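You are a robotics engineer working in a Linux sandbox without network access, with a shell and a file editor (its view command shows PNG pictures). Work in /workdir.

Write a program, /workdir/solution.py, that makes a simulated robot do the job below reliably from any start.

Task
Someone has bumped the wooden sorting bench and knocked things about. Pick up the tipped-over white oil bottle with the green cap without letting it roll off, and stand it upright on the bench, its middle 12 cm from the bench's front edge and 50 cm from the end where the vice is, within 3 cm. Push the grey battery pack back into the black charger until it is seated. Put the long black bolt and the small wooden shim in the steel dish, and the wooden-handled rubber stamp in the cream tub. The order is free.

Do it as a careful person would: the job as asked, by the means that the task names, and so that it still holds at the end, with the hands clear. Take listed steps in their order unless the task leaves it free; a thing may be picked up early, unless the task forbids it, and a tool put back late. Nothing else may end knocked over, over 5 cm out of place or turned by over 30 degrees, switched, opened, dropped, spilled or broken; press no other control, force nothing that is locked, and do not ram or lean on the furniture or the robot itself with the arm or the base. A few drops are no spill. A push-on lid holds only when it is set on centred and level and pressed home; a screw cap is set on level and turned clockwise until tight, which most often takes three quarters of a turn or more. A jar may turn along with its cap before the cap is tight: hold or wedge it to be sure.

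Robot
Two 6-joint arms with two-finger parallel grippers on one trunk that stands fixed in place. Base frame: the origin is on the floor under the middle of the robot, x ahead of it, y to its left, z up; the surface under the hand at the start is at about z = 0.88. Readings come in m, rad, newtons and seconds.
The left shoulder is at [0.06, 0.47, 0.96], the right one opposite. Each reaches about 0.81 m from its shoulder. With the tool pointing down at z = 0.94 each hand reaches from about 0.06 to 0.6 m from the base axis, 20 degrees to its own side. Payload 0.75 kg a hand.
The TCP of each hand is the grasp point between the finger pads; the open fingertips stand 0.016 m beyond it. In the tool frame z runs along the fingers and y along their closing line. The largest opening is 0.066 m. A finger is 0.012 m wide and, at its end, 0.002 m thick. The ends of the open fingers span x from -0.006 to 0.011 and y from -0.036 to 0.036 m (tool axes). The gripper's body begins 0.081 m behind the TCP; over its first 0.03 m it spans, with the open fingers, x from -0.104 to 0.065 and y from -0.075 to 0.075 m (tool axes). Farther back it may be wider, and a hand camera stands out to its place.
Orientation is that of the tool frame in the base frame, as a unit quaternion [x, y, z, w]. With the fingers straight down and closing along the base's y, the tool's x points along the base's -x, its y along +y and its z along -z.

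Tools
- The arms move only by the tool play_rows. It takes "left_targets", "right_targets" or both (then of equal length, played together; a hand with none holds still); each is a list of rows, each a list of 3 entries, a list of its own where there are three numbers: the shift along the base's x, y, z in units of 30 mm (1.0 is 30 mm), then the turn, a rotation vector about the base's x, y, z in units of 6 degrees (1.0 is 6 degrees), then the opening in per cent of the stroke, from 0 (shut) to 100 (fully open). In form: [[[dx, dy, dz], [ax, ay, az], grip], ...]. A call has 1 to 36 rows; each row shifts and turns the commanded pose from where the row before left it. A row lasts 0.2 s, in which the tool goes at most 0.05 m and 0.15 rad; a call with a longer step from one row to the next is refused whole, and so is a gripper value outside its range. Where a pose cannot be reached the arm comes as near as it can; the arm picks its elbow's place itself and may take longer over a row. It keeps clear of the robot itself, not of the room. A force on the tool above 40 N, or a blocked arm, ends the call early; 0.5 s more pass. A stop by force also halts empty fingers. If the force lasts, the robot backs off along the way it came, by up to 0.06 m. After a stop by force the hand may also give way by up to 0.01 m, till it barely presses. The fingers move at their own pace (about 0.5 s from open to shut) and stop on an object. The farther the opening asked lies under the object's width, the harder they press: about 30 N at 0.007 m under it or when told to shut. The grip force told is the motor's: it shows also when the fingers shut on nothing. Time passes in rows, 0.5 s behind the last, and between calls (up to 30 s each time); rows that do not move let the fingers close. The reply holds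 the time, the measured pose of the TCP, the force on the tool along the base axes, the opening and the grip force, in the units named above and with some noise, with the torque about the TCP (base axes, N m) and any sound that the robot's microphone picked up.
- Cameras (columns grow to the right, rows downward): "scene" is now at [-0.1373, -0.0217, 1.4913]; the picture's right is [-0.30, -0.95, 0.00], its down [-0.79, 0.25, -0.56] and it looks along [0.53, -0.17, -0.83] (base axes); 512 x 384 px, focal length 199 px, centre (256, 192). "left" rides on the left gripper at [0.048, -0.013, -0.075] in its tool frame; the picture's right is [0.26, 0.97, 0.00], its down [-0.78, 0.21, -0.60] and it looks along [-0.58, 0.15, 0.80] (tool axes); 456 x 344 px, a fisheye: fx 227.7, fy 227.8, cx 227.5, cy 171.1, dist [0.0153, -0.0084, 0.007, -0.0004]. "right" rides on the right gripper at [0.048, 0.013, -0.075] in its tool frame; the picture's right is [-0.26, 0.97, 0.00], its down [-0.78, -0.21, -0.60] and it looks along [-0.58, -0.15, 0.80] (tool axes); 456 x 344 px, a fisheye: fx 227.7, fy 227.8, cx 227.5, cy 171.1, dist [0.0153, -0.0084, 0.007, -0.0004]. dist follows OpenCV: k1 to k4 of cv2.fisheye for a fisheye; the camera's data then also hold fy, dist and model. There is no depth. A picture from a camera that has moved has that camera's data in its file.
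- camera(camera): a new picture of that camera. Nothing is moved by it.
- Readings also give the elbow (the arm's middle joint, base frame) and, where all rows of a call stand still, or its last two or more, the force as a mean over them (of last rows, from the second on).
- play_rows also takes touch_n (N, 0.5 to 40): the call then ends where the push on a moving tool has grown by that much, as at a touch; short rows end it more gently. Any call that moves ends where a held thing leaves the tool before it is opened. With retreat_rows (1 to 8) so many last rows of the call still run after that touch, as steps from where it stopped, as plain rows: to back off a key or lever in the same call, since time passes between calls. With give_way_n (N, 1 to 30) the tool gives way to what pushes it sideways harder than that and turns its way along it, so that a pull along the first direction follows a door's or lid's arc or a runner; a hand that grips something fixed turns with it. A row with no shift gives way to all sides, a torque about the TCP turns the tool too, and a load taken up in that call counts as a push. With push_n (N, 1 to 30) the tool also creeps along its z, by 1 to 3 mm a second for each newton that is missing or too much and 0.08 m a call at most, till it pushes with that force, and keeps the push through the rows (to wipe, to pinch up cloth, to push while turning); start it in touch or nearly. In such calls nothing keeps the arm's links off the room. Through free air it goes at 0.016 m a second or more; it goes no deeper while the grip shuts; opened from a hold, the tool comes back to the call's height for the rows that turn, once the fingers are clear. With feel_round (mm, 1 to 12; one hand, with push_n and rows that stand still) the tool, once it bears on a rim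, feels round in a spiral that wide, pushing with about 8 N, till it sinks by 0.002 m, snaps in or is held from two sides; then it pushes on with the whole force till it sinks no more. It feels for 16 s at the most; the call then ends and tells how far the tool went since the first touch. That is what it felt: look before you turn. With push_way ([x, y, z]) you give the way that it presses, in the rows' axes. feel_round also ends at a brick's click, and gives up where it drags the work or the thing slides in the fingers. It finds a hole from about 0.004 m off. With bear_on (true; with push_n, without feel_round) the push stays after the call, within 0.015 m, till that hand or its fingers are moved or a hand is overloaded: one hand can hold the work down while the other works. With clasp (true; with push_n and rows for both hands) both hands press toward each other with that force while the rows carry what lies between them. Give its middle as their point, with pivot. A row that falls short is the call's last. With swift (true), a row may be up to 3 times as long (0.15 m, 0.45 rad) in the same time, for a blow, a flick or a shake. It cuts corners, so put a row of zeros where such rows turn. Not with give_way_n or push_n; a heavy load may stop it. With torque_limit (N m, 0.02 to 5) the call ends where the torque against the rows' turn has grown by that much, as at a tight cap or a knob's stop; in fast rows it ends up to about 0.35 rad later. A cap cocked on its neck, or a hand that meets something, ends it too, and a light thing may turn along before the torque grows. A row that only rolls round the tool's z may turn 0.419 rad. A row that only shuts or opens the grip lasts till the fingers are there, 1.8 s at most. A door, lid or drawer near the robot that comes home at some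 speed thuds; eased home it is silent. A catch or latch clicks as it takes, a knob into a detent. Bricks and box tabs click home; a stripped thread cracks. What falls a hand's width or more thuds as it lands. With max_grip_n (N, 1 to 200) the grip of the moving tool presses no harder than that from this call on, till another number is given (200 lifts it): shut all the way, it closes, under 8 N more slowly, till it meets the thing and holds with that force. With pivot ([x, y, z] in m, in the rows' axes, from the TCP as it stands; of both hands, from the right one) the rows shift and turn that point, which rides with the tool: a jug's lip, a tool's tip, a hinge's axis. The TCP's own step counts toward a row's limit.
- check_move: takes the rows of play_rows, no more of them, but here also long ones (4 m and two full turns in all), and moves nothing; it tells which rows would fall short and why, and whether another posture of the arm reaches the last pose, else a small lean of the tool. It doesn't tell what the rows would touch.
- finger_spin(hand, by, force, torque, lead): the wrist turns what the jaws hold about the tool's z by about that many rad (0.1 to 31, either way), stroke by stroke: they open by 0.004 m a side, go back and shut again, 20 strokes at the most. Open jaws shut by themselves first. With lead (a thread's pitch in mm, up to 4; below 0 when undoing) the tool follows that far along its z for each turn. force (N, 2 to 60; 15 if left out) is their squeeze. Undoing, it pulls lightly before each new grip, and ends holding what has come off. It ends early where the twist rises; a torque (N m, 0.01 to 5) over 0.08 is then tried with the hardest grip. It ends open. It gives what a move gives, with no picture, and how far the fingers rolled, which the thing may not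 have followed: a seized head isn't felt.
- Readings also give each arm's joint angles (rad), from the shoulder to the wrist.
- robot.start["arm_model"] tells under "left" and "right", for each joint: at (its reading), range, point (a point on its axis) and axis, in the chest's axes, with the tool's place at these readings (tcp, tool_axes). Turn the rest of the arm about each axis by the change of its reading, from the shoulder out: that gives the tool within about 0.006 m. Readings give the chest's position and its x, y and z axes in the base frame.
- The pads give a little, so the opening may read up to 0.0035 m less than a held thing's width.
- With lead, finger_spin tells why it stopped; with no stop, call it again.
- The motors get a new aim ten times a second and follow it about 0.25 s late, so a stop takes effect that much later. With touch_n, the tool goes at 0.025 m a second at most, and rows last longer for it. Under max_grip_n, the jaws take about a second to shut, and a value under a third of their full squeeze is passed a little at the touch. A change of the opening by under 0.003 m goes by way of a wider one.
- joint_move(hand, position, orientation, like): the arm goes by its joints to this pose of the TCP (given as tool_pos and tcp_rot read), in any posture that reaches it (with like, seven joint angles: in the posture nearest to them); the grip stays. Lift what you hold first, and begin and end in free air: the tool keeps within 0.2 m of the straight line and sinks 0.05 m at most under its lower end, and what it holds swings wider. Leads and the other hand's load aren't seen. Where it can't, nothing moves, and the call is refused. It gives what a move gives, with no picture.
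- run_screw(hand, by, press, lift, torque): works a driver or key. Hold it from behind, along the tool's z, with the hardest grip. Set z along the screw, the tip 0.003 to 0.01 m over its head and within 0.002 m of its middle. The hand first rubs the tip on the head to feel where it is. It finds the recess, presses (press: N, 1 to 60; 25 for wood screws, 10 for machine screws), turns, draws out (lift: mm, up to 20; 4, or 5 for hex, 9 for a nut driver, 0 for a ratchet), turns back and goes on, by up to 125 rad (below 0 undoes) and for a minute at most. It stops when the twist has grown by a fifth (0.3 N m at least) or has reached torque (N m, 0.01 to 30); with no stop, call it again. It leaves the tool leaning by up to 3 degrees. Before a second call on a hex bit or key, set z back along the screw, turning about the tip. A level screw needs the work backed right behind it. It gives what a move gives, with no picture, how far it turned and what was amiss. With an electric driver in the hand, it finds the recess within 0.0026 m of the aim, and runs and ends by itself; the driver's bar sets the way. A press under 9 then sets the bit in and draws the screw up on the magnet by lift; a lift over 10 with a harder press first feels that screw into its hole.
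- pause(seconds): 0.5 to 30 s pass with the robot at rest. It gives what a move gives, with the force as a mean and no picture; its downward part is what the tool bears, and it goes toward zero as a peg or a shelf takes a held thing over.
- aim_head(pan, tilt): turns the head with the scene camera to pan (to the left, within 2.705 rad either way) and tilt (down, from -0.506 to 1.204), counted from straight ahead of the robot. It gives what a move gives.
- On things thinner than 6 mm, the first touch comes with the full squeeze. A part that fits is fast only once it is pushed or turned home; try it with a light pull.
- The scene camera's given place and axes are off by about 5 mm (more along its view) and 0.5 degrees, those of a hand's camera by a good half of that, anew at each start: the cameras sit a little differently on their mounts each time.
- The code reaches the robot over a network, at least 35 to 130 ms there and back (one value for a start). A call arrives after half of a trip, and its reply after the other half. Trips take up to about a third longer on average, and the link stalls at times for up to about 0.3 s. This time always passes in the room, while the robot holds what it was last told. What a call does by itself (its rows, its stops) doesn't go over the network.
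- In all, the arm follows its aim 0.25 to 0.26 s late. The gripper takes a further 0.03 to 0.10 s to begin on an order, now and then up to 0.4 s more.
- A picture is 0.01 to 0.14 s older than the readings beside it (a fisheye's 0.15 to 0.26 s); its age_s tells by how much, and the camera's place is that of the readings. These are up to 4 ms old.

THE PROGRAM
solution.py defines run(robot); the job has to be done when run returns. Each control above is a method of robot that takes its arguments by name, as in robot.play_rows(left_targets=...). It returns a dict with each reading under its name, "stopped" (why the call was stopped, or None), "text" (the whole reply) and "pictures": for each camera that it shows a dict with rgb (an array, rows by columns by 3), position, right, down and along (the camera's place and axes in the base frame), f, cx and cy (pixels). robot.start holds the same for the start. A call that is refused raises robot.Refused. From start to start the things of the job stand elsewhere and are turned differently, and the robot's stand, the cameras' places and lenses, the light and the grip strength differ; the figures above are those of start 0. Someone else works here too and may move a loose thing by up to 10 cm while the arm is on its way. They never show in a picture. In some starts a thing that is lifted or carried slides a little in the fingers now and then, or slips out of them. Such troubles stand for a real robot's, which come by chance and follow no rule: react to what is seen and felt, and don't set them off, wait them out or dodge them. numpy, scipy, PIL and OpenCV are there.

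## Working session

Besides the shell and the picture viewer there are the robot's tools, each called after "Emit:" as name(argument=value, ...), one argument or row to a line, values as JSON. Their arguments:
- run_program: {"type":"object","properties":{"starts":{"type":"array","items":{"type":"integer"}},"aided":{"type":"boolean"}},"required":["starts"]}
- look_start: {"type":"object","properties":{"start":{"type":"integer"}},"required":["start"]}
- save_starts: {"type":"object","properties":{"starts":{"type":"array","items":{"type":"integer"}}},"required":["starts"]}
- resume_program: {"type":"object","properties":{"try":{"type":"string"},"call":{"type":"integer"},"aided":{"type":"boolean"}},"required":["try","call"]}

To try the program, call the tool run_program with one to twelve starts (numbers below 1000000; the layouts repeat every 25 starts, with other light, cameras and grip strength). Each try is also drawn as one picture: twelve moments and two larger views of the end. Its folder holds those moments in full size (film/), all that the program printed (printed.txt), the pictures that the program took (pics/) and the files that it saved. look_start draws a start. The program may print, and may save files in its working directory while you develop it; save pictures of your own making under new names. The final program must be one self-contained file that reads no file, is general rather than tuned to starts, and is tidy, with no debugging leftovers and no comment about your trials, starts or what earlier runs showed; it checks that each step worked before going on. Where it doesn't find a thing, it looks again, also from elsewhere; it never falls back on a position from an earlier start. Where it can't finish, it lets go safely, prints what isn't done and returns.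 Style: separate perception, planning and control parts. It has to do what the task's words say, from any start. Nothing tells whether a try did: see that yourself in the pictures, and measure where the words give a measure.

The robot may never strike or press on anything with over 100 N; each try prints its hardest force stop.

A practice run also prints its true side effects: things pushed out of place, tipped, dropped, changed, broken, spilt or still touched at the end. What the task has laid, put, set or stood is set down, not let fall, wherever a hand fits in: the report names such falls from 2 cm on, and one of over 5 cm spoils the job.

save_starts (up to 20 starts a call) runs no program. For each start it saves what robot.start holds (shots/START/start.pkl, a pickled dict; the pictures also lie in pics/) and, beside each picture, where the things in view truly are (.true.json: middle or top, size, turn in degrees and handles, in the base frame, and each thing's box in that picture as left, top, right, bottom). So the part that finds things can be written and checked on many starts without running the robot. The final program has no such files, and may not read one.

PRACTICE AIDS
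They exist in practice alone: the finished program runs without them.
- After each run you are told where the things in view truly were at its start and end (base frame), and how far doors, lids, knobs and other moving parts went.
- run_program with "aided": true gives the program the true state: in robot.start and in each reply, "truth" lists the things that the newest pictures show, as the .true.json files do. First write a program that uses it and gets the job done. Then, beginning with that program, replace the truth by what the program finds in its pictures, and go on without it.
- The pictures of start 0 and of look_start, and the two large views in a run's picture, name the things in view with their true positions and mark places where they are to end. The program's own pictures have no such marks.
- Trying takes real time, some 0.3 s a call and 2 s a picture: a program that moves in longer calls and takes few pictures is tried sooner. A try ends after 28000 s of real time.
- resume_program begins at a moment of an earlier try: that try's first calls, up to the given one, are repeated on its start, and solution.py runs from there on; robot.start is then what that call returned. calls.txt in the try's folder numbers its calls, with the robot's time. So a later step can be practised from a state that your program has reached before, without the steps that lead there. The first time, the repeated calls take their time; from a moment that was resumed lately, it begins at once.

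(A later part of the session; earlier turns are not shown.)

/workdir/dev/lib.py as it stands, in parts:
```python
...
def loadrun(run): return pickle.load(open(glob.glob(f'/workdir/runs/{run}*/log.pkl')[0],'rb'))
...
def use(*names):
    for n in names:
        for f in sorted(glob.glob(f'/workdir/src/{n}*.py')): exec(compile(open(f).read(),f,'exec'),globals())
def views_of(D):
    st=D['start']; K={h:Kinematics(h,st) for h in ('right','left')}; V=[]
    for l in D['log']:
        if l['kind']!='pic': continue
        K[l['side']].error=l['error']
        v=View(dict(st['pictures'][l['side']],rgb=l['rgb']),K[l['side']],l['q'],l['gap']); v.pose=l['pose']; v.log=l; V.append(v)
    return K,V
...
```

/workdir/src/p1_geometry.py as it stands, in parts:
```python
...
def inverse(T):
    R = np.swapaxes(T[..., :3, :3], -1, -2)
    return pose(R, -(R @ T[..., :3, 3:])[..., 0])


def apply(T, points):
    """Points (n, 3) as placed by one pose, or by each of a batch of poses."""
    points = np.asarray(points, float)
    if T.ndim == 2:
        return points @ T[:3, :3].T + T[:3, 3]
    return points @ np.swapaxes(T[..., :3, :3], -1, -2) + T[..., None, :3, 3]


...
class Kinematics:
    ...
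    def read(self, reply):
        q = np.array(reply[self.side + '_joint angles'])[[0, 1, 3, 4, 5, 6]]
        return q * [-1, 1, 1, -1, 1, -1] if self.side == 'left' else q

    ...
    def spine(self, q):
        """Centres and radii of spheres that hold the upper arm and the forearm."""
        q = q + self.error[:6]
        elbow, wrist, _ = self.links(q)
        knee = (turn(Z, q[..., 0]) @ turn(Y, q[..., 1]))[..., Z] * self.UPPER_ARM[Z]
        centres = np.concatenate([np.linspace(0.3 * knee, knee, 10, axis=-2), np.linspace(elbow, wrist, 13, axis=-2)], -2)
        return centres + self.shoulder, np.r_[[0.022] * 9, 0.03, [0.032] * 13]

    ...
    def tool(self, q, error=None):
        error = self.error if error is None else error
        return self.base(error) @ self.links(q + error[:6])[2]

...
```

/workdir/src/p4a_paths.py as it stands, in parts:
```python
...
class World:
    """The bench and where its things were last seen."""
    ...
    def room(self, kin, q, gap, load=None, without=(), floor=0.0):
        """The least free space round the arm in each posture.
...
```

Emit:
run_program(
  starts=[0,1,2,3,4,5,6,7,8,9,10,11],
  aided=true,
)

```text
start 0: the program ran to its end; ended at 163 s after 82 calls; force stops 0; side effects: none; picture: runs/007_start0/film.png
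truly, at the start (base frame, m): battery charger middle [0.589, -0.253, 0.904], turned -64.0 degrees; roller bolt middle [0.382, -0.055, 0.884], turned -90.0 degrees; steel parts dish middle [0.605, -0.074, 0.901], turned 6.0 degrees; wooden shim middle [0.3, -0.17, 0.89], turned 29.0 degrees; silicone oil bottle middle [0.344, -0.437, 0.902], turned 2.0 degrees; side bench top top [0.538, -0.52, 0.88], turned -90.0 degrees; rubber stamp middle [0.35, -0.32, 0.919], turned -90.0 degrees; empty plastic tub middle [0.397, 0.108, 0.91], turned 145.0 degrees; lid middle [0.344, -0.494, 0.902], turned 2.0 degrees; vice jaw middle [0.233, 0.22, 0.95], slid to -0.0 (shut 0.0, open 0.08); parts scale middle [0.55, -0.5, 0.889], turned -90.0 degrees; vice screw bar middle [0.158, 0.22, 0.926], turned to -0.0 degrees (shut 0.0, open 200.0); spare battery pack middle [0.29, -0.07, 0.907], turned -90.0 degrees; ink pad middle [0.31, -0.68, 0.888], turned -90.0 degrees; battery charger plug middle [0.727, -0.25, 0.942], turned -90.0 degrees
truly, at the end (base frame, m): battery charger middle [0.589, -0.253, 0.904], turned -64.0 degrees; roller bolt middle [0.382, -0.055, 0.884], turned -90.0 degrees; steel parts dish middle [0.605, -0.074, 0.901], turned 6.0 degrees; wooden shim middle [0.3, -0.17, 0.89], turned 29.0 degrees; silicone oil bottle middle [0.344, -0.437, 0.902], turned 2.0 degrees; side bench top top [0.538, -0.52, 0.88], turned -90.0 degrees; rubber stamp middle [0.35, -0.32, 0.919], turned -90.0 degrees; empty plastic tub middle [0.397, 0.108, 0.91], turned 145.0 degrees; ink pad middle [0.31, -0.68, 0.888], turned -90.0 degrees; lid middle [0.344, -0.494, 0.902], turned 2.0 degrees; motor test switch middle [0.43, -0.8, 0.951], turned to 0.0 degrees (shut 0.0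, open 60.0); parts scale tare button middle [0.464, -0.555, 0.899], slid to -0.0 (shut 0.0, open 0.002)
truly, parts that move: vice jaw slides from 0 (shut) to 80 (open) mm: -0 at the start, -0 to -0 on the way, -0 at the end; vice screw bar turns from 0 (shut) to 200 (open) degrees: -0 at the start, -0 to -0 on the way, -0 at the end; motor test switch turns from 0 (shut) to 60 (open) degrees: 0 at the start, 0 to 0 on the way, 0 at the end; second left small parts cabinet drawer slides from 0 (shut) to 125 (open) mm: 0 at the start, 0 to 0 on the way, 0 at the end; top left small parts cabinet drawer slides from 0 (shut) to 125 (open) mm: 0 at the start, 0 to 0 on the way, 0 at the end; third left small parts cabinet drawer slides from 0 (shut) to 125 (open) mm: 0 at the start, 0 to 0 on the way, 0 at the end; second second small parts cabinet drawer slides from 0 (shut) to 125 (open) mm: 0 at the start, 0 to 0 on the way, 0 at the end; second third small parts cabinet drawer slides from 0 (shut) to 125 (open) mm: 0 at the start, 0 to 0 on the way, 0 at the end
tied 1.0 bench [-3.2 -1.7  0.   0.   0.   1.2]

start 1: the program ran to its end; ended at 161 s after 82 calls; force stops 0; side effects: none; picture: runs/007_start1/film.png
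truly, at the start (base frame, m): battery charger middle [0.567, -0.262, 0.904], turned -72.0 degrees; roller bolt middle [0.432, -0.005, 0.884], turned -90.0 degrees; steel parts dish middle [0.63, -0.065, 0.901], turned -27.0 degrees; wooden shim middle [0.467, -0.12, 0.89], turned -49.0 degrees; silicone oil bottle middle [0.394, -0.387, 0.902], turned 2.0 degrees; side bench top top [0.588, -0.47, 0.88], turned -90.0 degrees; rubber stamp middle [0.4, -0.269, 0.919], turned -90.0 degrees; empty plastic tub middle [0.498, 0.122, 0.91], turned -116.0 degrees; vice jaw middle [0.283, 0.27, 0.95], slid to -0.0 (shut 0.0, open 0.08); spare battery pack middle [0.34, -0.02, 0.907], turned -90.0 degrees; vice screw bar middle [0.208, 0.27, 0.926], turned to -0.0 degrees (shut 0.0, open 200.0); lid middle [0.394, -0.444, 0.902], turned 2.0 degrees
truly, at the end (base frame, m): battery charger middle [0.567, -0.262, 0.904], turned -72.0 degrees; roller bolt middle [0.432, -0.005, 0.884], turned -90.0 degrees; steel parts dish middle [0.63, -0.065, 0.901], turned -27.0 degrees; wooden shim middle [0.467, -0.12, 0.89], turned -49.0 degrees; silicone oil bottle middle [0.394, -0.387, 0.902], turned 2.0 degrees; side bench top top [0.588, -0.47, 0.88], turned -90.0 degrees; rubber stamp middle [0.4, -0.269, 0.919], turned -90.0 degrees; empty plastic tub middle [0.416, 0.085, 0.91], turned -117.0 degrees; ink pad middle [0.36, -0.63, 0.888], turned -90.0 degrees; motor test switch middle [0.48, -0.75, 0.951], turned to 0.0 degrees (shut 0.0, open 60.0); lid middle [0.394, -0.444, 0.902], turned 2.0 degrees; parts scale tare button middle [0.514, -0.505, 0.899], slid to -0.0 (shut 0.0, open 0.002)
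truly, parts that move: vice jaw slides from 0 (shut) to 80 (open) mm: -0 at the start, -0 to -0 on the way, -0 at the end; vice screw bar turns from 0 (shut) to 200 (open) degrees: -0 at the start, -0 to -0 on the way, -0 at the end; motor test switch turns from 0 (shut) to 60 (open) degrees: 0 at the start, 0 to 0 on the way, 0 at the end; second left small parts cabinet drawer slides from 0 (shut) to 125 (open) mm: 0 at the start, 0 to 0 on the way, 0 at the end; top left small parts cabinet drawer slides from 0 (shut) to 125 (open) mm: 0 at the start, 0 to 0 on the way, 0 at the end; second second small parts cabinet drawer slides from 0 (shut) to 125 (open) mm: 0 at the start, 0 to 0 on the way, 0 at the end; top second small parts cabinet drawer slides from 0 (shut) to 125 (open) mm: 0 at the start, 0 to 0 on the way, 0 at the end; third left small parts cabinet drawer slides from 0 (shut) to 125 (open) mm: 0 at the start, 0 to 0 on the way, 0 at the end
tied 1.0 bench [-0.7 -3.5  0.   0.   0.   0.9]

start 2: the program ran to its end; ended at 155 s after 82 calls; force stops 0; side effects: none; picture: runs/007_start2/film.png
truly, at the start (base frame, m): battery charger middle [0.53, -0.196, 0.904], turned -69.0 degrees; roller bolt middle [0.432, -0.005, 0.884], turned -90.0 degrees; steel parts dish middle [0.579, -0.03, 0.901], turned -93.0 degrees; wooden shim middle [0.295, -0.232, 0.89], turned 89.0 degrees; silicone oil bottle middle [0.394, -0.387, 0.902], turned 2.0 degrees; side bench top top [0.588, -0.47, 0.88], turned -90.0 degrees; rubber stamp middle [0.4, -0.27, 0.919], turned -90.0 degrees; empty plastic tub middle [0.489, 0.131, 0.91], turned 144.0 degrees; vice jaw middle [0.283, 0.27, 0.95], slid to -0.0 (shut 0.0, open 0.08);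 spare battery pack middle [0.34, -0.02, 0.907], turned -90.0 degrees; vice screw bar middle [0.208, 0.27, 0.926], turned to -0.0 degrees (shut 0.0, open 200.0); lid middle [0.394, -0.444, 0.902], turned 2.0 degrees
truly, at the end (base frame, m): battery charger middle [0.53, -0.196, 0.904], turned -69.0 degrees; roller bolt middle [0.432, -0.005, 0.884], turned -90.0 degrees; steel parts dish middle [0.579, -0.03, 0.901], turned -93.0 degrees; wooden shim middle [0.295, -0.232, 0.89], turned 89.0 degrees; silicone oil bottle middle [0.394, -0.387, 0.902], turned 2.0 degrees; side bench top top [0.588, -0.47, 0.88], turned -90.0 degrees; rubber stamp middle [0.4, -0.27, 0.919], turned -90.0 degrees; empty plastic tub middle [0.489, 0.131, 0.91], turned 144.0 degrees; ink pad middle [0.36, -0.63, 0.888], turned -90.0 degrees; motor test switch middle [0.48, -0.75, 0.951], turned to 0.0 degrees (shut 0.0, open 60.0); lid middle [0.394, -0.444, 0.902], turned 2.0 degrees; parts scale tare button middle [0.514, -0.505, 0.899], slid to -0.0 (shut 0.0, open 0.002)
truly, parts that move: vice jaw slides from 0 (shut) to 80 (open) mm: -0 at the start, -0 to -0 on the way, -0 at the end; vice screw bar turns from 0 (shut) to 200 (open) degrees: -0 at the start, -0 to -0 on the way, -0 at the end; motor test switch turns from 0 (shut) to 60 (open) degrees: 0 at the start, 0 to 0 on the way, 0 at the end; second second small parts cabinet drawer slides from 0 (shut) to 125 (open) mm: 0 at the start, 0 to 0 on the way, 0 at the end; top second small parts cabinet drawer slides from 0 (shut) to 125 (open) mm: 0 at the start, 0 to 0 on the way, 0 at the end; third second small parts cabinet drawer slides from 0 (shut) to 125 (open) mm: 0 at the start, 0 to 0 on the way, 0 at the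 end; second left small parts cabinet drawer slides from 0 (shut) to 125 (open) mm: 0 at the start, 0 to 0 on the way, 0 at the end; second third small parts cabinet drawer slides from 0 (shut) to 125 (open) mm: 0 at the start, 0 to 0 on the way, 0 at the end
tied 1.0 bench [-4.  -1.4  0.   0.   0.   7.4]

start 3: the program ran to its end; ended at 159 s after 82 calls; force stops 2, the hardest at 40 N; side effects: none; picture: runs/007_start3/film.png
truly, at the start (base frame, m): battery charger middle [0.657, -0.108, 0.904], turned -50.0 degrees; roller bolt middle [0.482, 0.145, 0.884], turned -90.0 degrees; steel parts dish middle [0.705, 0.159, 0.901], turned -60.0 degrees; wooden shim middle [0.48, -0.02, 0.89], turned 173.0 degrees; silicone oil bottle middle [0.444, -0.237, 0.902], turned 2.0 degrees; side bench top top [0.638, -0.32, 0.88], turned -90.0 degrees; rubber stamp middle [0.45, -0.119, 0.919], turned -90.0 degrees; empty plastic tub middle [0.479, 0.268, 0.91], turned -177.0 degrees; spare battery pack middle [0.39, 0.13, 0.907], turned -90.0 degrees; vice jaw middle [0.333, 0.42, 0.95], slid to -0.0 (shut 0.0, open 0.08); motor test switch middle [0.53, -0.6, 0.951], turned to 0.0 degrees (shut 0.0, open 60.0); ink pad middle [0.41, -0.48, 0.888], turned -90.0 degrees; vice screw bar middle [0.258, 0.42, 0.926], turned to -0.0 degrees (shut 0.0, open 200.0); yellow flywheel guard middle [0.621, -0.816, 0.97], turned to -0.0 degrees (shut 0.0, open 100.0); motor flywheel middle [0.645, -0.775, 0.95], turned to 0.0 degrees (shut 0.0, open 360.0)
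truly, at the end (base frame, m): battery charger middle [0.657, -0.108, 0.904], turned -50.0 degrees; roller bolt middle [0.482, 0.145, 0.884], turned -90.0 degrees; steel parts dish middle [0.705, 0.159, 0.901], turned -60.0 degrees; wooden shim middle [0.48, -0.02, 0.89], turned 173.0 degrees; silicone oil bottle middle [0.444, -0.237, 0.902], turned 2.0 degrees; side bench top top [0.638, -0.32, 0.88], turned -90.0 degrees; rubber stamp middle [0.45, -0.119, 0.919], turned -90.0 degrees; empty plastic tub middle [0.479, 0.268, 0.91], turned -177.0 degrees; vice screw bar middle [0.258, 0.42, 0.926], turned to -0.0 degrees (shut 0.0, open 200.0); vice jaw middle [0.333, 0.42, 0.95], slid to -0.0 (shut 0.0, open 0.08); ink pad middle [0.41, -0.48, 0.888], turned -90.0 degrees; motor test switch middle [0.53, -0.6, 0.951], turned to 0.0 degrees (shut 0.0, open 60.0)
truly, parts that move: vice jaw slides from 0 (shut) to 80 (open) mm: -0 at the start, -0 to -0 on the way, -0 at the end; motor test switch turns from 0 (shut) to 60 (open) degrees: 0 at the start, 0 to 0 on the way, 0 at the end; vice screw bar turns from 0 (shut) to 200 (open) degrees: -0 at the start, -0 to -0 on the way, -0 at the end; yellow flywheel guard turns from 0 (shut) to 100 (open) degrees: -0 at the start, -0 to -0 on the way, -0 at the end; motor flywheel turns from 0 (shut) to 360 (open) degrees: 0 at the start, 0 to 0 on the way, 0 at the end; second second small parts cabinet drawer slides from 0 (shut) to 125 (open) mm: 0 at the start, 0 to 0 on the way, 0 at the end; top second small parts cabinet drawer slides from 0 (shut) to 125 (open) mm: 0 at the start, 0 to 0 on the way, 0 at the end; third second small parts cabinet drawer slides from 0 (shut) to 125 (open) mm: 0 at the start, 0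 to 0 on the way, 0 at the end
tied 1.0 bench [ 5.4 -3.6  0.   0.   0.  -6.4]

start 4: the program ran to its end; ended at 159 s after 82 calls; force stops 0; side effects: none; picture: runs/007_start4/film.png
truly, at the start (base frame, m): battery charger middle [0.67, -0.393, 0.92], turned 67.0 degrees; roller bolt middle [0.382, -0.055, 0.884], turned -90.0 degrees; steel parts dish middle [0.535, -0.092, 0.901], turned -20.0 degrees; wooden shim middle [0.316, -0.174, 0.89], turned -115.0 degrees; silicone oil bottle middle [0.344, -0.437, 0.902], turned 2.0 degrees; side bench top top [0.538, -0.52, 0.88], turned -90.0 degrees; rubber stamp middle [0.35, -0.319, 0.919], turned -90.0 degrees; empty plastic tub middle [0.321, 0.048, 0.91], turned 152.0 degrees; lid middle [0.344, -0.494, 0.902], turned 2.0 degrees; vice jaw middle [0.233, 0.22, 0.95], slid to -0.0 (shut 0.0, open 0.08); spare battery pack middle [0.29, -0.07, 0.907], turned -90.0 degrees; vice screw bar middle [0.158, 0.22, 0.926], turned to -0.0 degrees (shut 0.0, open 200.0); parts scale middle [0.549, -0.502, 0.889], turned -91.0 degrees; battery charger cord middle [0.659, -0.282, 0.916]
truly, at the end (base frame, m): battery charger middle [0.67, -0.393, 0.92], turned 67.0 degrees; roller bolt middle [0.382, -0.055, 0.884], turned -90.0 degrees; steel parts dish middle [0.535, -0.092, 0.901], turned -20.0 degrees; wooden shim middle [0.316, -0.174, 0.89], turned -115.0 degrees; silicone oil bottle middle [0.344, -0.437, 0.902], turned 2.0 degrees; side bench top top [0.538, -0.52, 0.88], turned -90.0 degrees; rubber stamp middle [0.35, -0.319, 0.919], turned -90.0 degrees; empty plastic tub middle [0.321, 0.048, 0.91], turned 152.0 degrees; ink pad middle [0.31, -0.68, 0.888], turned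 -90.0 degrees; motor test switch middle [0.43, -0.8, 0.951], turned to 0.0 degrees (shut 0.0, open 60.0); lid middle [0.344, -0.494, 0.902], turned 2.0 degrees; parts scale tare button middle [0.462, -0.555, 0.899], slid to -0.0 (shut 0.0, open 0.002)
truly, parts that move: vice jaw slides from 0 (shut) to 80 (open) mm: -0 at the start, -0 to -0 on the way, -0 at the end; vice screw bar turns from 0 (shut) to 200 (open) degrees: -0 at the start, -0 to -0 on the way, -0 at the end; motor test switch turns from 0 (shut) to 60 (open) degrees: 0 at the start, 0 to 0 on the way, 0 at the end; top left small parts cabinet drawer slides from 0 (shut) to 125 (open) mm: 0 at the start, 0 to 0 on the way, 0 at the end; second left small parts cabinet drawer slides from 0 (shut) to 125 (open) mm: 0 at the start, 0 to 0 on the way, 0 at the end; second second small parts cabinet drawer slides from 0 (shut) to 125 (open) mm: 0 at the start, 0 to 0 on the way, 0 at the end; top second small parts cabinet drawer slides from 0 (shut) to 125 (open) mm: 0 at the start, 0 to 0 on the way, 0 at the end; third second small parts cabinet drawer slides from 0 (shut) to 125 (open) mm: 0 at the start, 0 to 0 on the way, 0 at the end
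tied 1.0 bench [ 3.6 -4.6  0.   0.   0.  -4.1]

start 5: the program ran to its end; ended at 170 s after 82 calls; force stops 0; side effects: none; picture: runs/007_start5/film.png
truly, at the start (base frame, m): battery charger middle [0.63, -0.225, 0.904], turned 6.0 degrees; roller bolt middle [0.482, 0.045, 0.884], turned -90.0 degrees; steel parts dish middle [0.638, -0.006, 0.901], turned -122.0 degrees; wooden shim middle [0.37, -0.179, 0.89], turned -65.0 degrees; silicone oil bottle middle [0.444, -0.337, 0.902], turned 2.0 degrees; side bench top top [0.638, -0.42, 0.88], turned -90.0 degrees; rubber stamp middle [0.45, -0.22, 0.919], turned -90.0 degrees; empty plastic tub middle [0.478, 0.171, 0.91], turned -64.0 degrees; spare battery pack middle [0.39, 0.03, 0.907], turned -90.0 degrees; vice jaw middle [0.333, 0.32, 0.95], slid to -0.0 (shut 0.0, open 0.08); vice screw bar middle [0.258, 0.32, 0.926], turned to -0.0 degrees (shut 0.0, open 200.0)
truly, at the end (base frame, m): battery charger middle [0.63, -0.225, 0.904], turned 6.0 degrees; roller bolt middle [0.482, 0.045, 0.884], turned -90.0 degrees; steel parts dish middle [0.638, -0.006, 0.901], turned -122.0 degrees; wooden shim middle [0.37, -0.179, 0.89], turned -65.0 degrees; silicone oil bottle middle [0.444, -0.337, 0.902], turned 2.0 degrees; side bench top top [0.638, -0.42, 0.88], turned -90.0 degrees; rubber stamp middle [0.45, -0.22, 0.919], turned -90.0 degrees; empty plastic tub middle [0.478, 0.171, 0.91], turned -64.0 degrees; ink pad middle [0.41, -0.58, 0.888], turned -90.0 degrees; motor test switch middle [0.53, -0.7, 0.951], turned to 0.0 degrees (shut 0.0, open 60.0); vice screw bar middle [0.258, 0.32, 0.926], turned to -0.0 degrees (shut 0.0, open 200.0); vice jaw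 middle [0.333, 0.32, 0.95], slid to -0.0 (shut 0.0, open 0.08)
truly, parts that move: vice jaw slides from 0 (shut) to 80 (open) mm: -0 at the start, -0 to -0 on the way, -0 at the end; vice screw bar turns from 0 (shut) to 200 (open) degrees: -0 at the start, -0 to -0 on the way, -0 at the end; motor test switch turns from 0 (shut) to 60 (open) degrees: 0 at the start, 0 to 0 on the way, 0 at the end; second second small parts cabinet drawer slides from 0 (shut) to 125 (open) mm: 0 at the start, 0 to 0 on the way, 0 at the end; second left small parts cabinet drawer slides from 0 (shut) to 125 (open) mm: 0 at the start, 0 to 0 on the way, 0 at the end; top second small parts cabinet drawer slides from 0 (shut) to 125 (open) mm: 0 at the start, 0 to 0 on the way, 0 at the end; top third small parts cabinet drawer slides from 0 (shut) to 125 (open) mm: 0 at the start, 0 to 0 on the way, 0 at the end; second third small parts cabinet drawer slides from 0 (shut) to 125 (open) mm: 0 at the start, 0 to 0 on the way, 0 at the end
tied 1.0 bench [-0.7 -5.5  0.   0.   0.   2.2]

start 6: the program ran to its end; ended at 175 s after 82 calls; force stops 0; side effects: none; picture: runs/007_start6/film.png
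truly, at the start (base frame, m): battery charger middle [0.694, -0.198, 0.904], turned -166.0 degrees; roller bolt middle [0.482, 0.045, 0.884], turned -90.0 degrees; steel parts dish middle [0.645, -0.015, 0.901], turned -159.0 degrees; wooden shim middle [0.448, -0.115, 0.89], turned 12.0 degrees; silicone oil bottle middle [0.444, -0.337, 0.902], turned 2.0 degrees; side bench top top [0.638, -0.42, 0.88], turned -90.0 degrees; rubber stamp middle [0.45, -0.22, 0.919], turned -90.0 degrees; empty plastic tub middle [0.47, 0.179, 0.91], turned 122.0 degrees; spare battery pack middle [0.39, 0.03, 0.907], turned -90.0 degrees; vice jaw middle [0.333, 0.32, 0.95], slid to -0.0 (shut 0.0, open 0.08); vice screw bar middle [0.258, 0.32, 0.926], turned to -0.0 degrees (shut 0.0, open 200.0); lid middle [0.444, -0.394, 0.902], turned 2.0 degrees
truly, at the end (base frame, m): battery charger middle [0.694, -0.198, 0.904], turned -166.0 degrees; roller bolt middle [0.482, 0.045, 0.884], turned -90.0 degrees; steel parts dish middle [0.645, -0.015, 0.901], turned -159.0 degrees; wooden shim middle [0.448, -0.115, 0.89], turned 12.0 degrees; silicone oil bottle middle [0.444, -0.337, 0.902], turned 2.0 degrees; side bench top top [0.638, -0.42, 0.88], turned -90.0 degrees; rubber stamp middle [0.45, -0.22, 0.919], turned -90.0 degrees; empty plastic tub middle [0.47, 0.179, 0.91], turned 122.0 degrees; ink pad middle [0.41, -0.58, 0.888], turned -90.0 degrees; motor test switch middle [0.53, -0.7, 0.951], turned to 0.0 degrees (shut 0.0, open 60.0); vice screw bar middle [0.258, 0.32, 0.926], turned to -0.0 degrees (shut 0.0, open 200.0); vice jaw middle [0.333, 0.32, 0.95], slid to -0.0 (shut 0.0, open 0.08)
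truly, parts that move: vice jaw slides from 0 (shut) to 80 (open) mm: -0 at the start, -0 to -0 on the way, -0 at the end; vice screw bar turns from 0 (shut) to 200 (open) degrees: -0 at the start, -0 to -0 on the way, -0 at the end; motor test switch turns from 0 (shut) to 60 (open) degrees: 0 at the start, 0 to 0 on the way, 0 at the end; second second small parts cabinet drawer slides from 0 (shut) to 125 (open) mm: 0 at the start, 0 to 0 on the way, 0 at the end; top second small parts cabinet drawer slides from 0 (shut) to 125 (open) mm: 0 at the start, 0 to 0 on the way, 0 at the end; third second small parts cabinet drawer slides from 0 (shut) to 125 (open) mm: 0 at the start, 0 to 0 on the way, 0 at the end; top left small parts cabinet drawer slides from 0 (shut) to 125 (open) mm: 0 at the start, 0 to 0 on the way, 0 at the end; second third small parts cabinet drawer slides from 0 (shut) to 125 (open) mm: 0 at the start, 0 to 0 on the way, 0 at the end
tied 1.0 bench [-1.2 -2.4  0.   0.   0.  -2.1]

start 7: the program ran to its end; ended at 160 s after 82 calls; force stops 0; side effects: none; picture: runs/007_start7/film.png
truly, at the start (base frame, m): battery charger middle [0.578, -0.254, 0.904], turned -171.0 degrees; roller bolt middle [0.382, -0.055, 0.884], turned -90.0 degrees; steel parts dish middle [0.514, -0.08, 0.901], turned 92.0 degrees; wooden shim middle [0.276, -0.156, 0.89], turned -33.0 degrees; silicone oil bottle middle [0.344, -0.437, 0.902], turned 2.0 degrees; side bench top top [0.538, -0.52, 0.88], turned -90.0 degrees; rubber stamp middle [0.35, -0.32, 0.919], turned -90.0 degrees; empty plastic tub middle [0.423, 0.103, 0.91], turned 36.0 degrees; lid middle [0.344, -0.494, 0.902], turned 2.0 degrees; vice jaw middle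 [0.233, 0.22, 0.95], slid to -0.0 (shut 0.0, open 0.08); spare battery pack middle [0.29, -0.07, 0.907], turned -90.0 degrees; vice screw bar middle [0.158, 0.22, 0.926], turned to -0.0 degrees (shut 0.0, open 200.0); parts scale middle [0.55, -0.5, 0.889], turned -90.0 degrees
truly, at the end (base frame, m): battery charger middle [0.578, -0.254, 0.904], turned -171.0 degrees; roller bolt middle [0.382, -0.055, 0.884], turned -90.0 degrees; steel parts dish middle [0.514, -0.08, 0.901], turned 92.0 degrees; wooden shim middle [0.276, -0.156, 0.89], turned -33.0 degrees; silicone oil bottle middle [0.344, -0.437, 0.902], turned 2.0 degrees; side bench top top [0.538, -0.52, 0.88], turned -90.0 degrees; rubber stamp middle [0.35, -0.32, 0.919], turned -90.0 degrees; empty plastic tub middle [0.423, 0.103, 0.91], turned 36.0 degrees; ink pad middle [0.31, -0.68, 0.888], turned -90.0 degrees; lid middle [0.344, -0.494, 0.902], turned 2.0 degrees; motor test switch middle [0.43, -0.8, 0.951], turned to 0.0 degrees (shut 0.0, open 60.0); parts scale tare button middle [0.464, -0.555, 0.899], slid to -0.0 (shut 0.0, open 0.002)
truly, parts that move: vice jaw slides from 0 (shut) to 80 (open) mm: -0 at the start, -0 to -0 on the way, -0 at the end; vice screw bar turns from 0 (shut) to 200 (open) degrees: -0 at the start, -0 to -0 on the way, -0 at the end; motor test switch turns from 0 (shut) to 60 (open) degrees: 0 at the start, 0 to 0 on the way, 0 at the end; second left small parts cabinet drawer slides from 0 (shut) to 125 (open) mm: 0 at the start, 0 to 0 on the way, 0 at the end; second second small parts cabinet drawer slides from 0 (shut) to 125 (open) mm: 0 at the start, 0 to 0 on the way, 0 at the end; second third small parts cabinet drawer slides from 0 (shut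) to 125 (open) mm: 0 at the start, 0 to 0 on the way, 0 at the end; top third small parts cabinet drawer slides from 0 (shut) to 125 (open) mm: 0 at the start, 0 to 0 on the way, 0 at the end; top right small parts cabinet drawer slides from 0 (shut) to 125 (open) mm: 0 at the start, 0 to 0 on the way, 0 at the end
tied 1.0 bench [-4.5 -2.6  0.   0.   0.   5.6]

start 8: the program ran to its end; ended at 155 s after 82 calls; force stops 0; side effects: none; picture: runs/007_start8/film.png
truly, at the start (base frame, m): battery charger middle [0.681, -0.219, 0.904], turned 180.0 degrees; roller bolt middle [0.432, -0.005, 0.884], turned -90.0 degrees; steel parts dish middle [0.54, -0.03, 0.901], turned -90.0 degrees; wooden shim middle [0.35, -0.183, 0.89], turned -168.0 degrees; silicone oil bottle middle [0.394, -0.387, 0.902], turned 2.0 degrees; side bench top top [0.588, -0.47, 0.88], turned -90.0 degrees; rubber stamp middle [0.4, -0.269, 0.919], turned -90.0 degrees; empty plastic tub middle [0.386, 0.097, 0.91], turned 15.0 degrees; vice jaw middle [0.283, 0.27, 0.95], slid to -0.0 (shut 0.0, open 0.08); spare battery pack middle [0.34, -0.02, 0.907], turned -90.0 degrees; vice screw bar middle [0.208, 0.27, 0.926], turned to -0.0 degrees (shut 0.0, open 200.0); lid middle [0.394, -0.444, 0.902], turned 2.0 degrees
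truly, at the end (base frame, m): battery charger middle [0.681, -0.219, 0.904], turned 180.0 degrees; roller bolt middle [0.432, -0.005, 0.884], turned -90.0 degrees; steel parts dish middle [0.54, -0.03, 0.901], turned -90.0 degrees; wooden shim middle [0.35, -0.183, 0.89], turned -168.0 degrees; silicone oil bottle middle [0.394, -0.387, 0.902], turned 2.0 degrees; side bench top top [0.588, -0.47, 0.88], turned -90.0 degrees; rubber stamp middle [0.4, -0.269, 0.919], turned -90.0 degrees; empty plastic tub middle [0.386, 0.097, 0.91], turned 15.0 degrees; ink pad middle [0.36, -0.63, 0.888], turned -90.0 degrees; motor test switch middle [0.48, -0.75, 0.951], turned to 0.0 degrees (shut 0.0, open 60.0); lid middle [0.394, -0.444, 0.902], turned 2.0 degrees; parts scale tare button middle [0.514, -0.505, 0.899], slid to -0.0 (shut 0.0, open 0.002)
truly, parts that move: vice jaw slides from 0 (shut) to 80 (open) mm: -0 at the start, -0 to -0 on the way, -0 at the end; vice screw bar turns from 0 (shut) to 200 (open) degrees: -0 at the start, -0 to -0 on the way, -0 at the end; motor test switch turns from 0 (shut) to 60 (open) degrees: 0 at the start, 0 to 0 on the way, 0 at the end; second left small parts cabinet drawer slides from 0 (shut) to 125 (open) mm: 0 at the start, 0 to 0 on the way, 0 at the end; second second small parts cabinet drawer slides from 0 (shut) to 125 (open) mm: 0 at the start, 0 to 0 on the way, 0 at the end; top left small parts cabinet drawer slides from 0 (shut) to 125 (open) mm: 0 at the start, 0 to 0 on the way, 0 at the end; second third small parts cabinet drawer slides from 0 (shut) to 125 (open) mm: 0 at the start, 0 to 0 on the way, 0 at the end; top second small parts cabinet drawer slides from 0 (shut) to 125 (open) mm: 0 at the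 start, 0 to 0 on the way, 0 at the end
tied 1.0 bench [ 0.3 -2.1  0.   0.   0.  -3.7]

start 9: the program ran to its end; ended at 161 s after 82 calls; force stops 0; side effects: none; picture: runs/007_start9/film.png
truly, at the start (base frame, m): battery charger middle [0.617, -0.087, 0.904], turned -87.0 degrees; roller bolt middle [0.482, 0.145, 0.884], turned -90.0 degrees; steel parts dish middle [0.681, 0.095, 0.901], turned -130.0 degrees; wooden shim middle [0.386, -0.038, 0.89], turned 166.0 degrees; silicone oil bottle middle [0.444, -0.237, 0.902], turned 2.0 degrees; side bench top top [0.638, -0.32, 0.88], turned -90.0 degrees; rubber stamp middle [0.45, -0.12, 0.919], turned -90.0 degrees; empty plastic tub middle [0.51, 0.274, 0.91], turned -155.0 degrees; spare battery pack middle [0.39, 0.13, 0.907], turned -90.0 degrees; motor test switch middle [0.53, -0.6, 0.951], turned to 0.0 degrees (shut 0.0, open 60.0); ink pad middle [0.41, -0.48, 0.888], turned -90.0 degrees; vice jaw middle [0.333, 0.42, 0.95], slid to -0.0 (shut 0.0, open 0.08); vice screw bar middle [0.258, 0.42, 0.926], turned to -0.0 degrees (shut 0.0, open 200.0); yellow flywheel guard middle [0.621, -0.816, 0.97], turned to -0.0 degrees (shut 0.0, open 100.0); motor flywheel middle [0.645, -0.775, 0.95], turned to 0.0 degrees (shut 0.0, open 360.0)
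truly, at the end (base frame, m): battery charger middle [0.617, -0.087, 0.904], turned -87.0 degrees; roller bolt middle [0.482, 0.145, 0.884], turned -90.0 degrees; steel parts dish middle [0.681, 0.095, 0.901], turned -130.0 degrees; wooden shim middle [0.386, -0.038, 0.89], turned 166.0 degrees; silicone oil bottle middle [0.444, -0.237, 0.902], turned 2.0 degrees; side bench top top [0.638, -0.32, 0.88], turned -90.0 degrees; rubber stamp middle [0.45, -0.12, 0.919], turned -90.0 degrees; empty plastic tub middle [0.51, 0.274, 0.91], turned -155.0 degrees; vice screw bar middle [0.258, 0.42, 0.926], turned to -0.0 degrees (shut 0.0, open 200.0); vice jaw middle [0.333, 0.42, 0.95], slid to -0.0 (shut 0.0, open 0.08); ink pad middle [0.41, -0.48, 0.888], turned -90.0 degrees; motor test switch middle [0.53, -0.6, 0.951], turned to 0.0 degrees (shut 0.0, open 60.0)
truly, parts that move: motor test switch turns from 0 (shut) to 60 (open) degrees: 0 at the start, 0 to 0 on the way, 0 at the end; vice jaw slides from 0 (shut) to 80 (open) mm: -0 at the start, -0 to -0 on the way, -0 at the end; vice screw bar turns from 0 (shut) to 200 (open) degrees: -0 at the start, -0 to -0 on the way, -0 at the end; yellow flywheel guard turns from 0 (shut) to 100 (open) degrees: -0 at the start, -0 to -0 on the way, -0 at the end; motor flywheel turns from 0 (shut) to 360 (open) degrees: 0 at the start, 0 to 0 on the way, 0 at the end; top left small parts cabinet drawer slides from 0 (shut) to 125 (open) mm: 0 at the start, 0 to 0 on the way, 0 at the end; second left small parts cabinet drawer slides from 0 (shut) to 125 (open) mm: 0 at the start, 0 to 0 on the way, 0 at the end; top second small parts cabinet drawer slides from 0 (shut) to 125 (open) mm: 0 at the start, 0 to 0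 on the way, 0 at the end
tied 1.0 bench [-8.4  1.7  0.   0.   0.  12.3]

start 10: the program ran to its end; ended at 162 s after 82 calls; force stops 0; side effects: none; picture: runs/007_start10/film.png
truly, at the start (base frame, m): battery charger middle [0.688, -0.333, 0.92], turned 63.0 degrees; roller bolt middle [0.432, -0.005, 0.884], turned -90.0 degrees; steel parts dish middle [0.655, -0.061, 0.901], turned -48.0 degrees; wooden shim middle [0.352, -0.108, 0.89], turned -28.0 degrees; silicone oil bottle middle [0.394, -0.387, 0.902], turned 2.0 degrees; side bench top top [0.588, -0.47, 0.88], turned -90.0 degrees; rubber stamp middle [0.4, -0.27, 0.919], turned -90.0 degrees; empty plastic tub middle [0.501, 0.111, 0.91], turned 87.0 degrees; vice jaw middle [0.283, 0.27, 0.95], slid to -0.0 (shut 0.0, open 0.08); lid middle [0.394, -0.444, 0.902], turned 2.0 degrees; vice screw bar middle [0.208, 0.27, 0.926], turned to -0.0 degrees (shut 0.0, open 200.0); spare battery pack middle [0.34, -0.02, 0.907], turned -90.0 degrees; parts scale middle [0.599, -0.451, 0.889], turned -90.0 degrees; ink pad middle [0.36, -0.63, 0.888], turned -90.0 degrees
truly, at the end (base frame, m): battery charger middle [0.688, -0.333, 0.92], turned 63.0 degrees; roller bolt middle [0.432, -0.005, 0.884], turned -90.0 degrees; steel parts dish middle [0.655, -0.061, 0.901], turned -48.0 degrees; wooden shim middle [0.352, -0.108, 0.89], turned -28.0 degrees; silicone oil bottle middle [0.394, -0.387, 0.902], turned 2.0 degrees; side bench top top [0.588, -0.47, 0.88], turned -90.0 degrees; rubber stamp middle [0.4, -0.27, 0.919], turned -90.0 degrees; empty plastic tub middle [0.501, 0.111, 0.91], turned 87.0 degrees; ink pad middle [0.36, -0.63, 0.888], turned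 -90.0 degrees; motor test switch middle [0.48, -0.75, 0.951], turned to 0.0 degrees (shut 0.0, open 60.0); lid middle [0.394, -0.444, 0.902], turned 2.0 degrees; parts scale tare button middle [0.513, -0.505, 0.899], slid to -0.0 (shut 0.0, open 0.002)
truly, parts that move: vice jaw slides from 0 (shut) to 80 (open) mm: -0 at the start, -0 to -0 on the way, -0 at the end; vice screw bar turns from 0 (shut) to 200 (open) degrees: -0 at the start, -0 to -0 on the way, -0 at the end; motor test switch turns from 0 (shut) to 60 (open) degrees: 0 at the start, 0 to 0 on the way, 0 at the end; second left small parts cabinet drawer slides from 0 (shut) to 125 (open) mm: 0 at the start, 0 to 0 on the way, 0 at the end; top left small parts cabinet drawer slides from 0 (shut) to 125 (open) mm: 0 at the start, 0 to 0 on the way, 0 at the end; third left small parts cabinet drawer slides from 0 (shut) to 125 (open) mm: 0 at the start, 0 to 0 on the way, 0 at the end; second second small parts cabinet drawer slides from 0 (shut) to 125 (open) mm: 0 at the start, 0 to 0 on the way, 0 at the end; top second small parts cabinet drawer slides from 0 (shut) to 125 (open) mm: 0 at the start, 0 to 0 on the way, 0 at the end
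tied 1.0 bench [-4.2 -3.1  0.   0.   0.   6.4]

start 11: the program ran to its end; ended at 162 s after 82 calls; force stops 0; side effects: none; picture: runs/007_start11/film.png
truly, at the start (base frame, m): battery charger middle [0.628, -0.218, 0.911], turned 138.0 degrees; roller bolt middle [0.382, -0.055, 0.884], turned -90.0 degrees; steel parts dish middle [0.601, -0.044, 0.901], turned 175.0 degrees; wooden shim middle [0.323, -0.242, 0.89], turned -8.0 degrees; silicone oil bottle middle [0.344, -0.437, 0.902], turned 2.0 degrees; side bench top top [0.538, -0.52, 0.88], turned -90.0 degrees; rubber stamp middle [0.35, -0.319, 0.919], turned -90.0 degrees; empty plastic tub middle [0.401, 0.064, 0.91], turned -78.0 degrees; lid middle [0.344, -0.494, 0.902], turned 2.0 degrees; vice jaw middle [0.233, 0.22, 0.95], slid to -0.0 (shut 0.0, open 0.08); parts scale tare button middle [0.464, -0.555, 0.899], slid to -0.0 (shut 0.0, open 0.002); parts scale middle [0.55, -0.5, 0.889], turned -90.0 degrees; vice screw bar middle [0.158, 0.22, 0.926], turned to -0.0 degrees (shut 0.0, open 200.0); spare battery pack middle [0.29, -0.07, 0.907], turned -90.0 degrees; ink pad middle [0.31, -0.68, 0.888], turned -90.0 degrees; battery charger cord middle [0.644, -0.243, 0.888]
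truly, at the end (base frame, m): battery charger middle [0.628, -0.218, 0.911], turned 138.0 degrees; roller bolt middle [0.382, -0.055, 0.884], turned -90.0 degrees; steel parts dish middle [0.601, -0.044, 0.901], turned 175.0 degrees; wooden shim middle [0.323, -0.242, 0.89], turned -8.0 degrees; silicone oil bottle middle [0.344, -0.437, 0.902], turned 2.0 degrees; side bench top top [0.538, -0.52, 0.88], turned -90.0 degrees; rubber stamp middle [0.35, -0.319, 0.919], turned -90.0 degrees; empty plastic tub middle [0.401, 0.064, 0.91], turned -78.0 degrees; ink pad middle [0.31, -0.68, 0.888], turned -90.0 degrees; motor test switch middle [0.43, -0.8, 0.951], turned to 0.0 degrees (shut 0.0, open 60.0); lid middle [0.344, -0.494, 0.902], turned 2.0 degrees; parts scale tare button middle [0.464, -0.555, 0.899], slid to -0.0 (shut 0.0, open 0.002)
truly, parts that move: vice jaw slides from 0 (shut) to 80 (open) mm: -0 at the start, -0 to -0 on the way, -0 at the end; parts scale tare button slides from 0 (shut) to 2 (open) mm: -0 at the start, -0 to -0 on the way, -0 at the end; vice screw bar turns from 0 (shut) to 200 (open) degrees: -0 at the start, -0 to -0 on the way, -0 at the end; motor test switch turns from 0 (shut) to 60 (open) degrees: 0 at the start, 0 to 0 on the way, 0 at the end; top left small parts cabinet drawer slides from 0 (shut) to 125 (open) mm: 0 at the start, 0 to 0 on the way, 0 at the end; second left small parts cabinet drawer slides from 0 (shut) to 125 (open) mm: 0 at the start, 0 to 0 on the way, 0 at the end; top second small parts cabinet drawer slides from 0 (shut) to 125 (open) mm: 0 at the start, 0 to 0 on the way, 0 at the end; third left small parts cabinet drawer slides from 0 (shut) to 125 (open) mm: 0 at the start, 0 to 0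 on the way, 0 at the end
tied 1.0 bench [-3.2 -2.7  0.   0.   0.   8.5]
```

```bash
cd /workdir; python3 - <<'E'
exec(open('/workdir/dev/lib.py').read()); use('p0','p1','p2','p3a','p4a','p5')
D=loadrun('007_start3'); K,V=views_of(D); W=World(D['bench']); B=inverse(D['bench'])
for i,l in enumerate(D['log']):
    if l['kind']=='follow' and l['reply']['stopped']:
        k=K[l['side']]; print(i,l['side'],l['reply']['stopped'],l['reply']['t'],l['q0'],l['q'],l['path'][-1],l['reply'][l['side']+'_wrist_force'])
        c,r=k.spine(l['q']); print((apply(B,c)*1e3).round().astype(int).tolist(), apply(B,k.tool(l['q'])[:3,3]), W.room(k,l['q'],.066))
        print(D['log'][i+1]['kind'])
D=loadrun('007_start1'); P=[l for l in D['log'] if l['kind']=='pic']; K,V=views_of(D)
last=None
for i,h in enumerate(D['hist']):
    for t in h:
        if t['name']=='empty plastic tub' and t['centre']!=last: print(i,t['centre'],P[max(i-1,0)]['side'],V[max(i-1,0)].tool[:3,3],P[max(i-1,0)].get('of'),P[max(i-1,0)]['t']); last=t['centre']
print([ (i+1,v.tool[:3,3].round(2).tolist()) for i,v in enumerate(V[:10])])
E
grep -n -i "stop\|force" runs/007_start3/calls.txt | head
```

```text
52 right stopped in row 13 (right hand): the force on the tool passed its limit at 40 N (the readings are from after the stop); the commanded pose is now the measured one 103.3 [ 0.92  0.86  0.61 -0.41  1.9   0.52] [ 0.5   0.83  0.55  0.09  1.34 -0.05] [ 0.51  0.79  0.6   0.07  1.31 -0.05] [19.9, 11.4, 8.5]
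[[-211, -986, 141], [-196, -978, 157], [-181, -970, 173], [-166, -961, 189], [-151, -953, 205], [-136, -945, 220], [-121, -937, 236], [-106, -928, 252], [-91, -920, 268], [-76, -912, 284], [-41, -892, 240], [-19, -880, 245], [2, -868, 249], [24, -857, 254], [45, -845, 259], [67, -833, 263], [88, -821, 268], [110, -809, 273], [131, -797, 277], [153, -785, 282], [174, -773, 286], [196, -762, 291], [217, -750, 296]] [ 0.28 -0.7   0.11] [0.03]
pic
64 right stopped in row 8 (right hand): the force on the tool passed its limit at 40 N (the readings are from after the stop); the commanded pose is now the measured one 122.3 [ 1.13  0.91  0.42 -0.4   1.31  0.88] [1.04 0.9  0.52 0.   1.2  0.38] [ 1.05  0.88  0.56 -0.01  1.18  0.38] [-3.9, -8.0, -2.7]
[[-234, -958, 137], [-224, -942, 151], [-215, -926, 166], [-206, -911, 181], [-197, -895, 195], [-188, -879, 210], [-179, -864, 225], [-169, -848, 239], [-160, -832, 254], [-151, -817, 269], [-132, -784, 222], [-120, -763, 226], [-107, -742, 229], [-95, -720, 233], [-82, -699, 237], [-70, -678, 241], [-57, -656, 244], [-45, -635, 248], [-32, -614, 252], [-20, -592, 256], [-7, -571, 259], [5, -550, 263], [18, -528, 267]] [ 0.07 -0.44  0.09] [0.03]
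pic
0 [0.498, 0.122, 0.91] left [0.52 0.31 1.08] None 12.4
33 [0.416, 0.085, 0.91] left [0.49 0.15 0.97] tub 141.6
[(1, [0.52, 0.31, 1.08]), (2, [0.42, 0.26, 1.07]), (3, [0.44, 0.24, 1.07]), (4, [0.43, 0.06, 1.05]), (5, [0.41, 0.1, 1.11]), (6, [0.39, 0.09, 1.08]), (7, [0.36, 0.06, 1.05]), (8, [0.37, 0.05, 1.07]), (9, [0.26, -0.1, 1.06]), (10, [0.24, -0.54, 1.06])]
```

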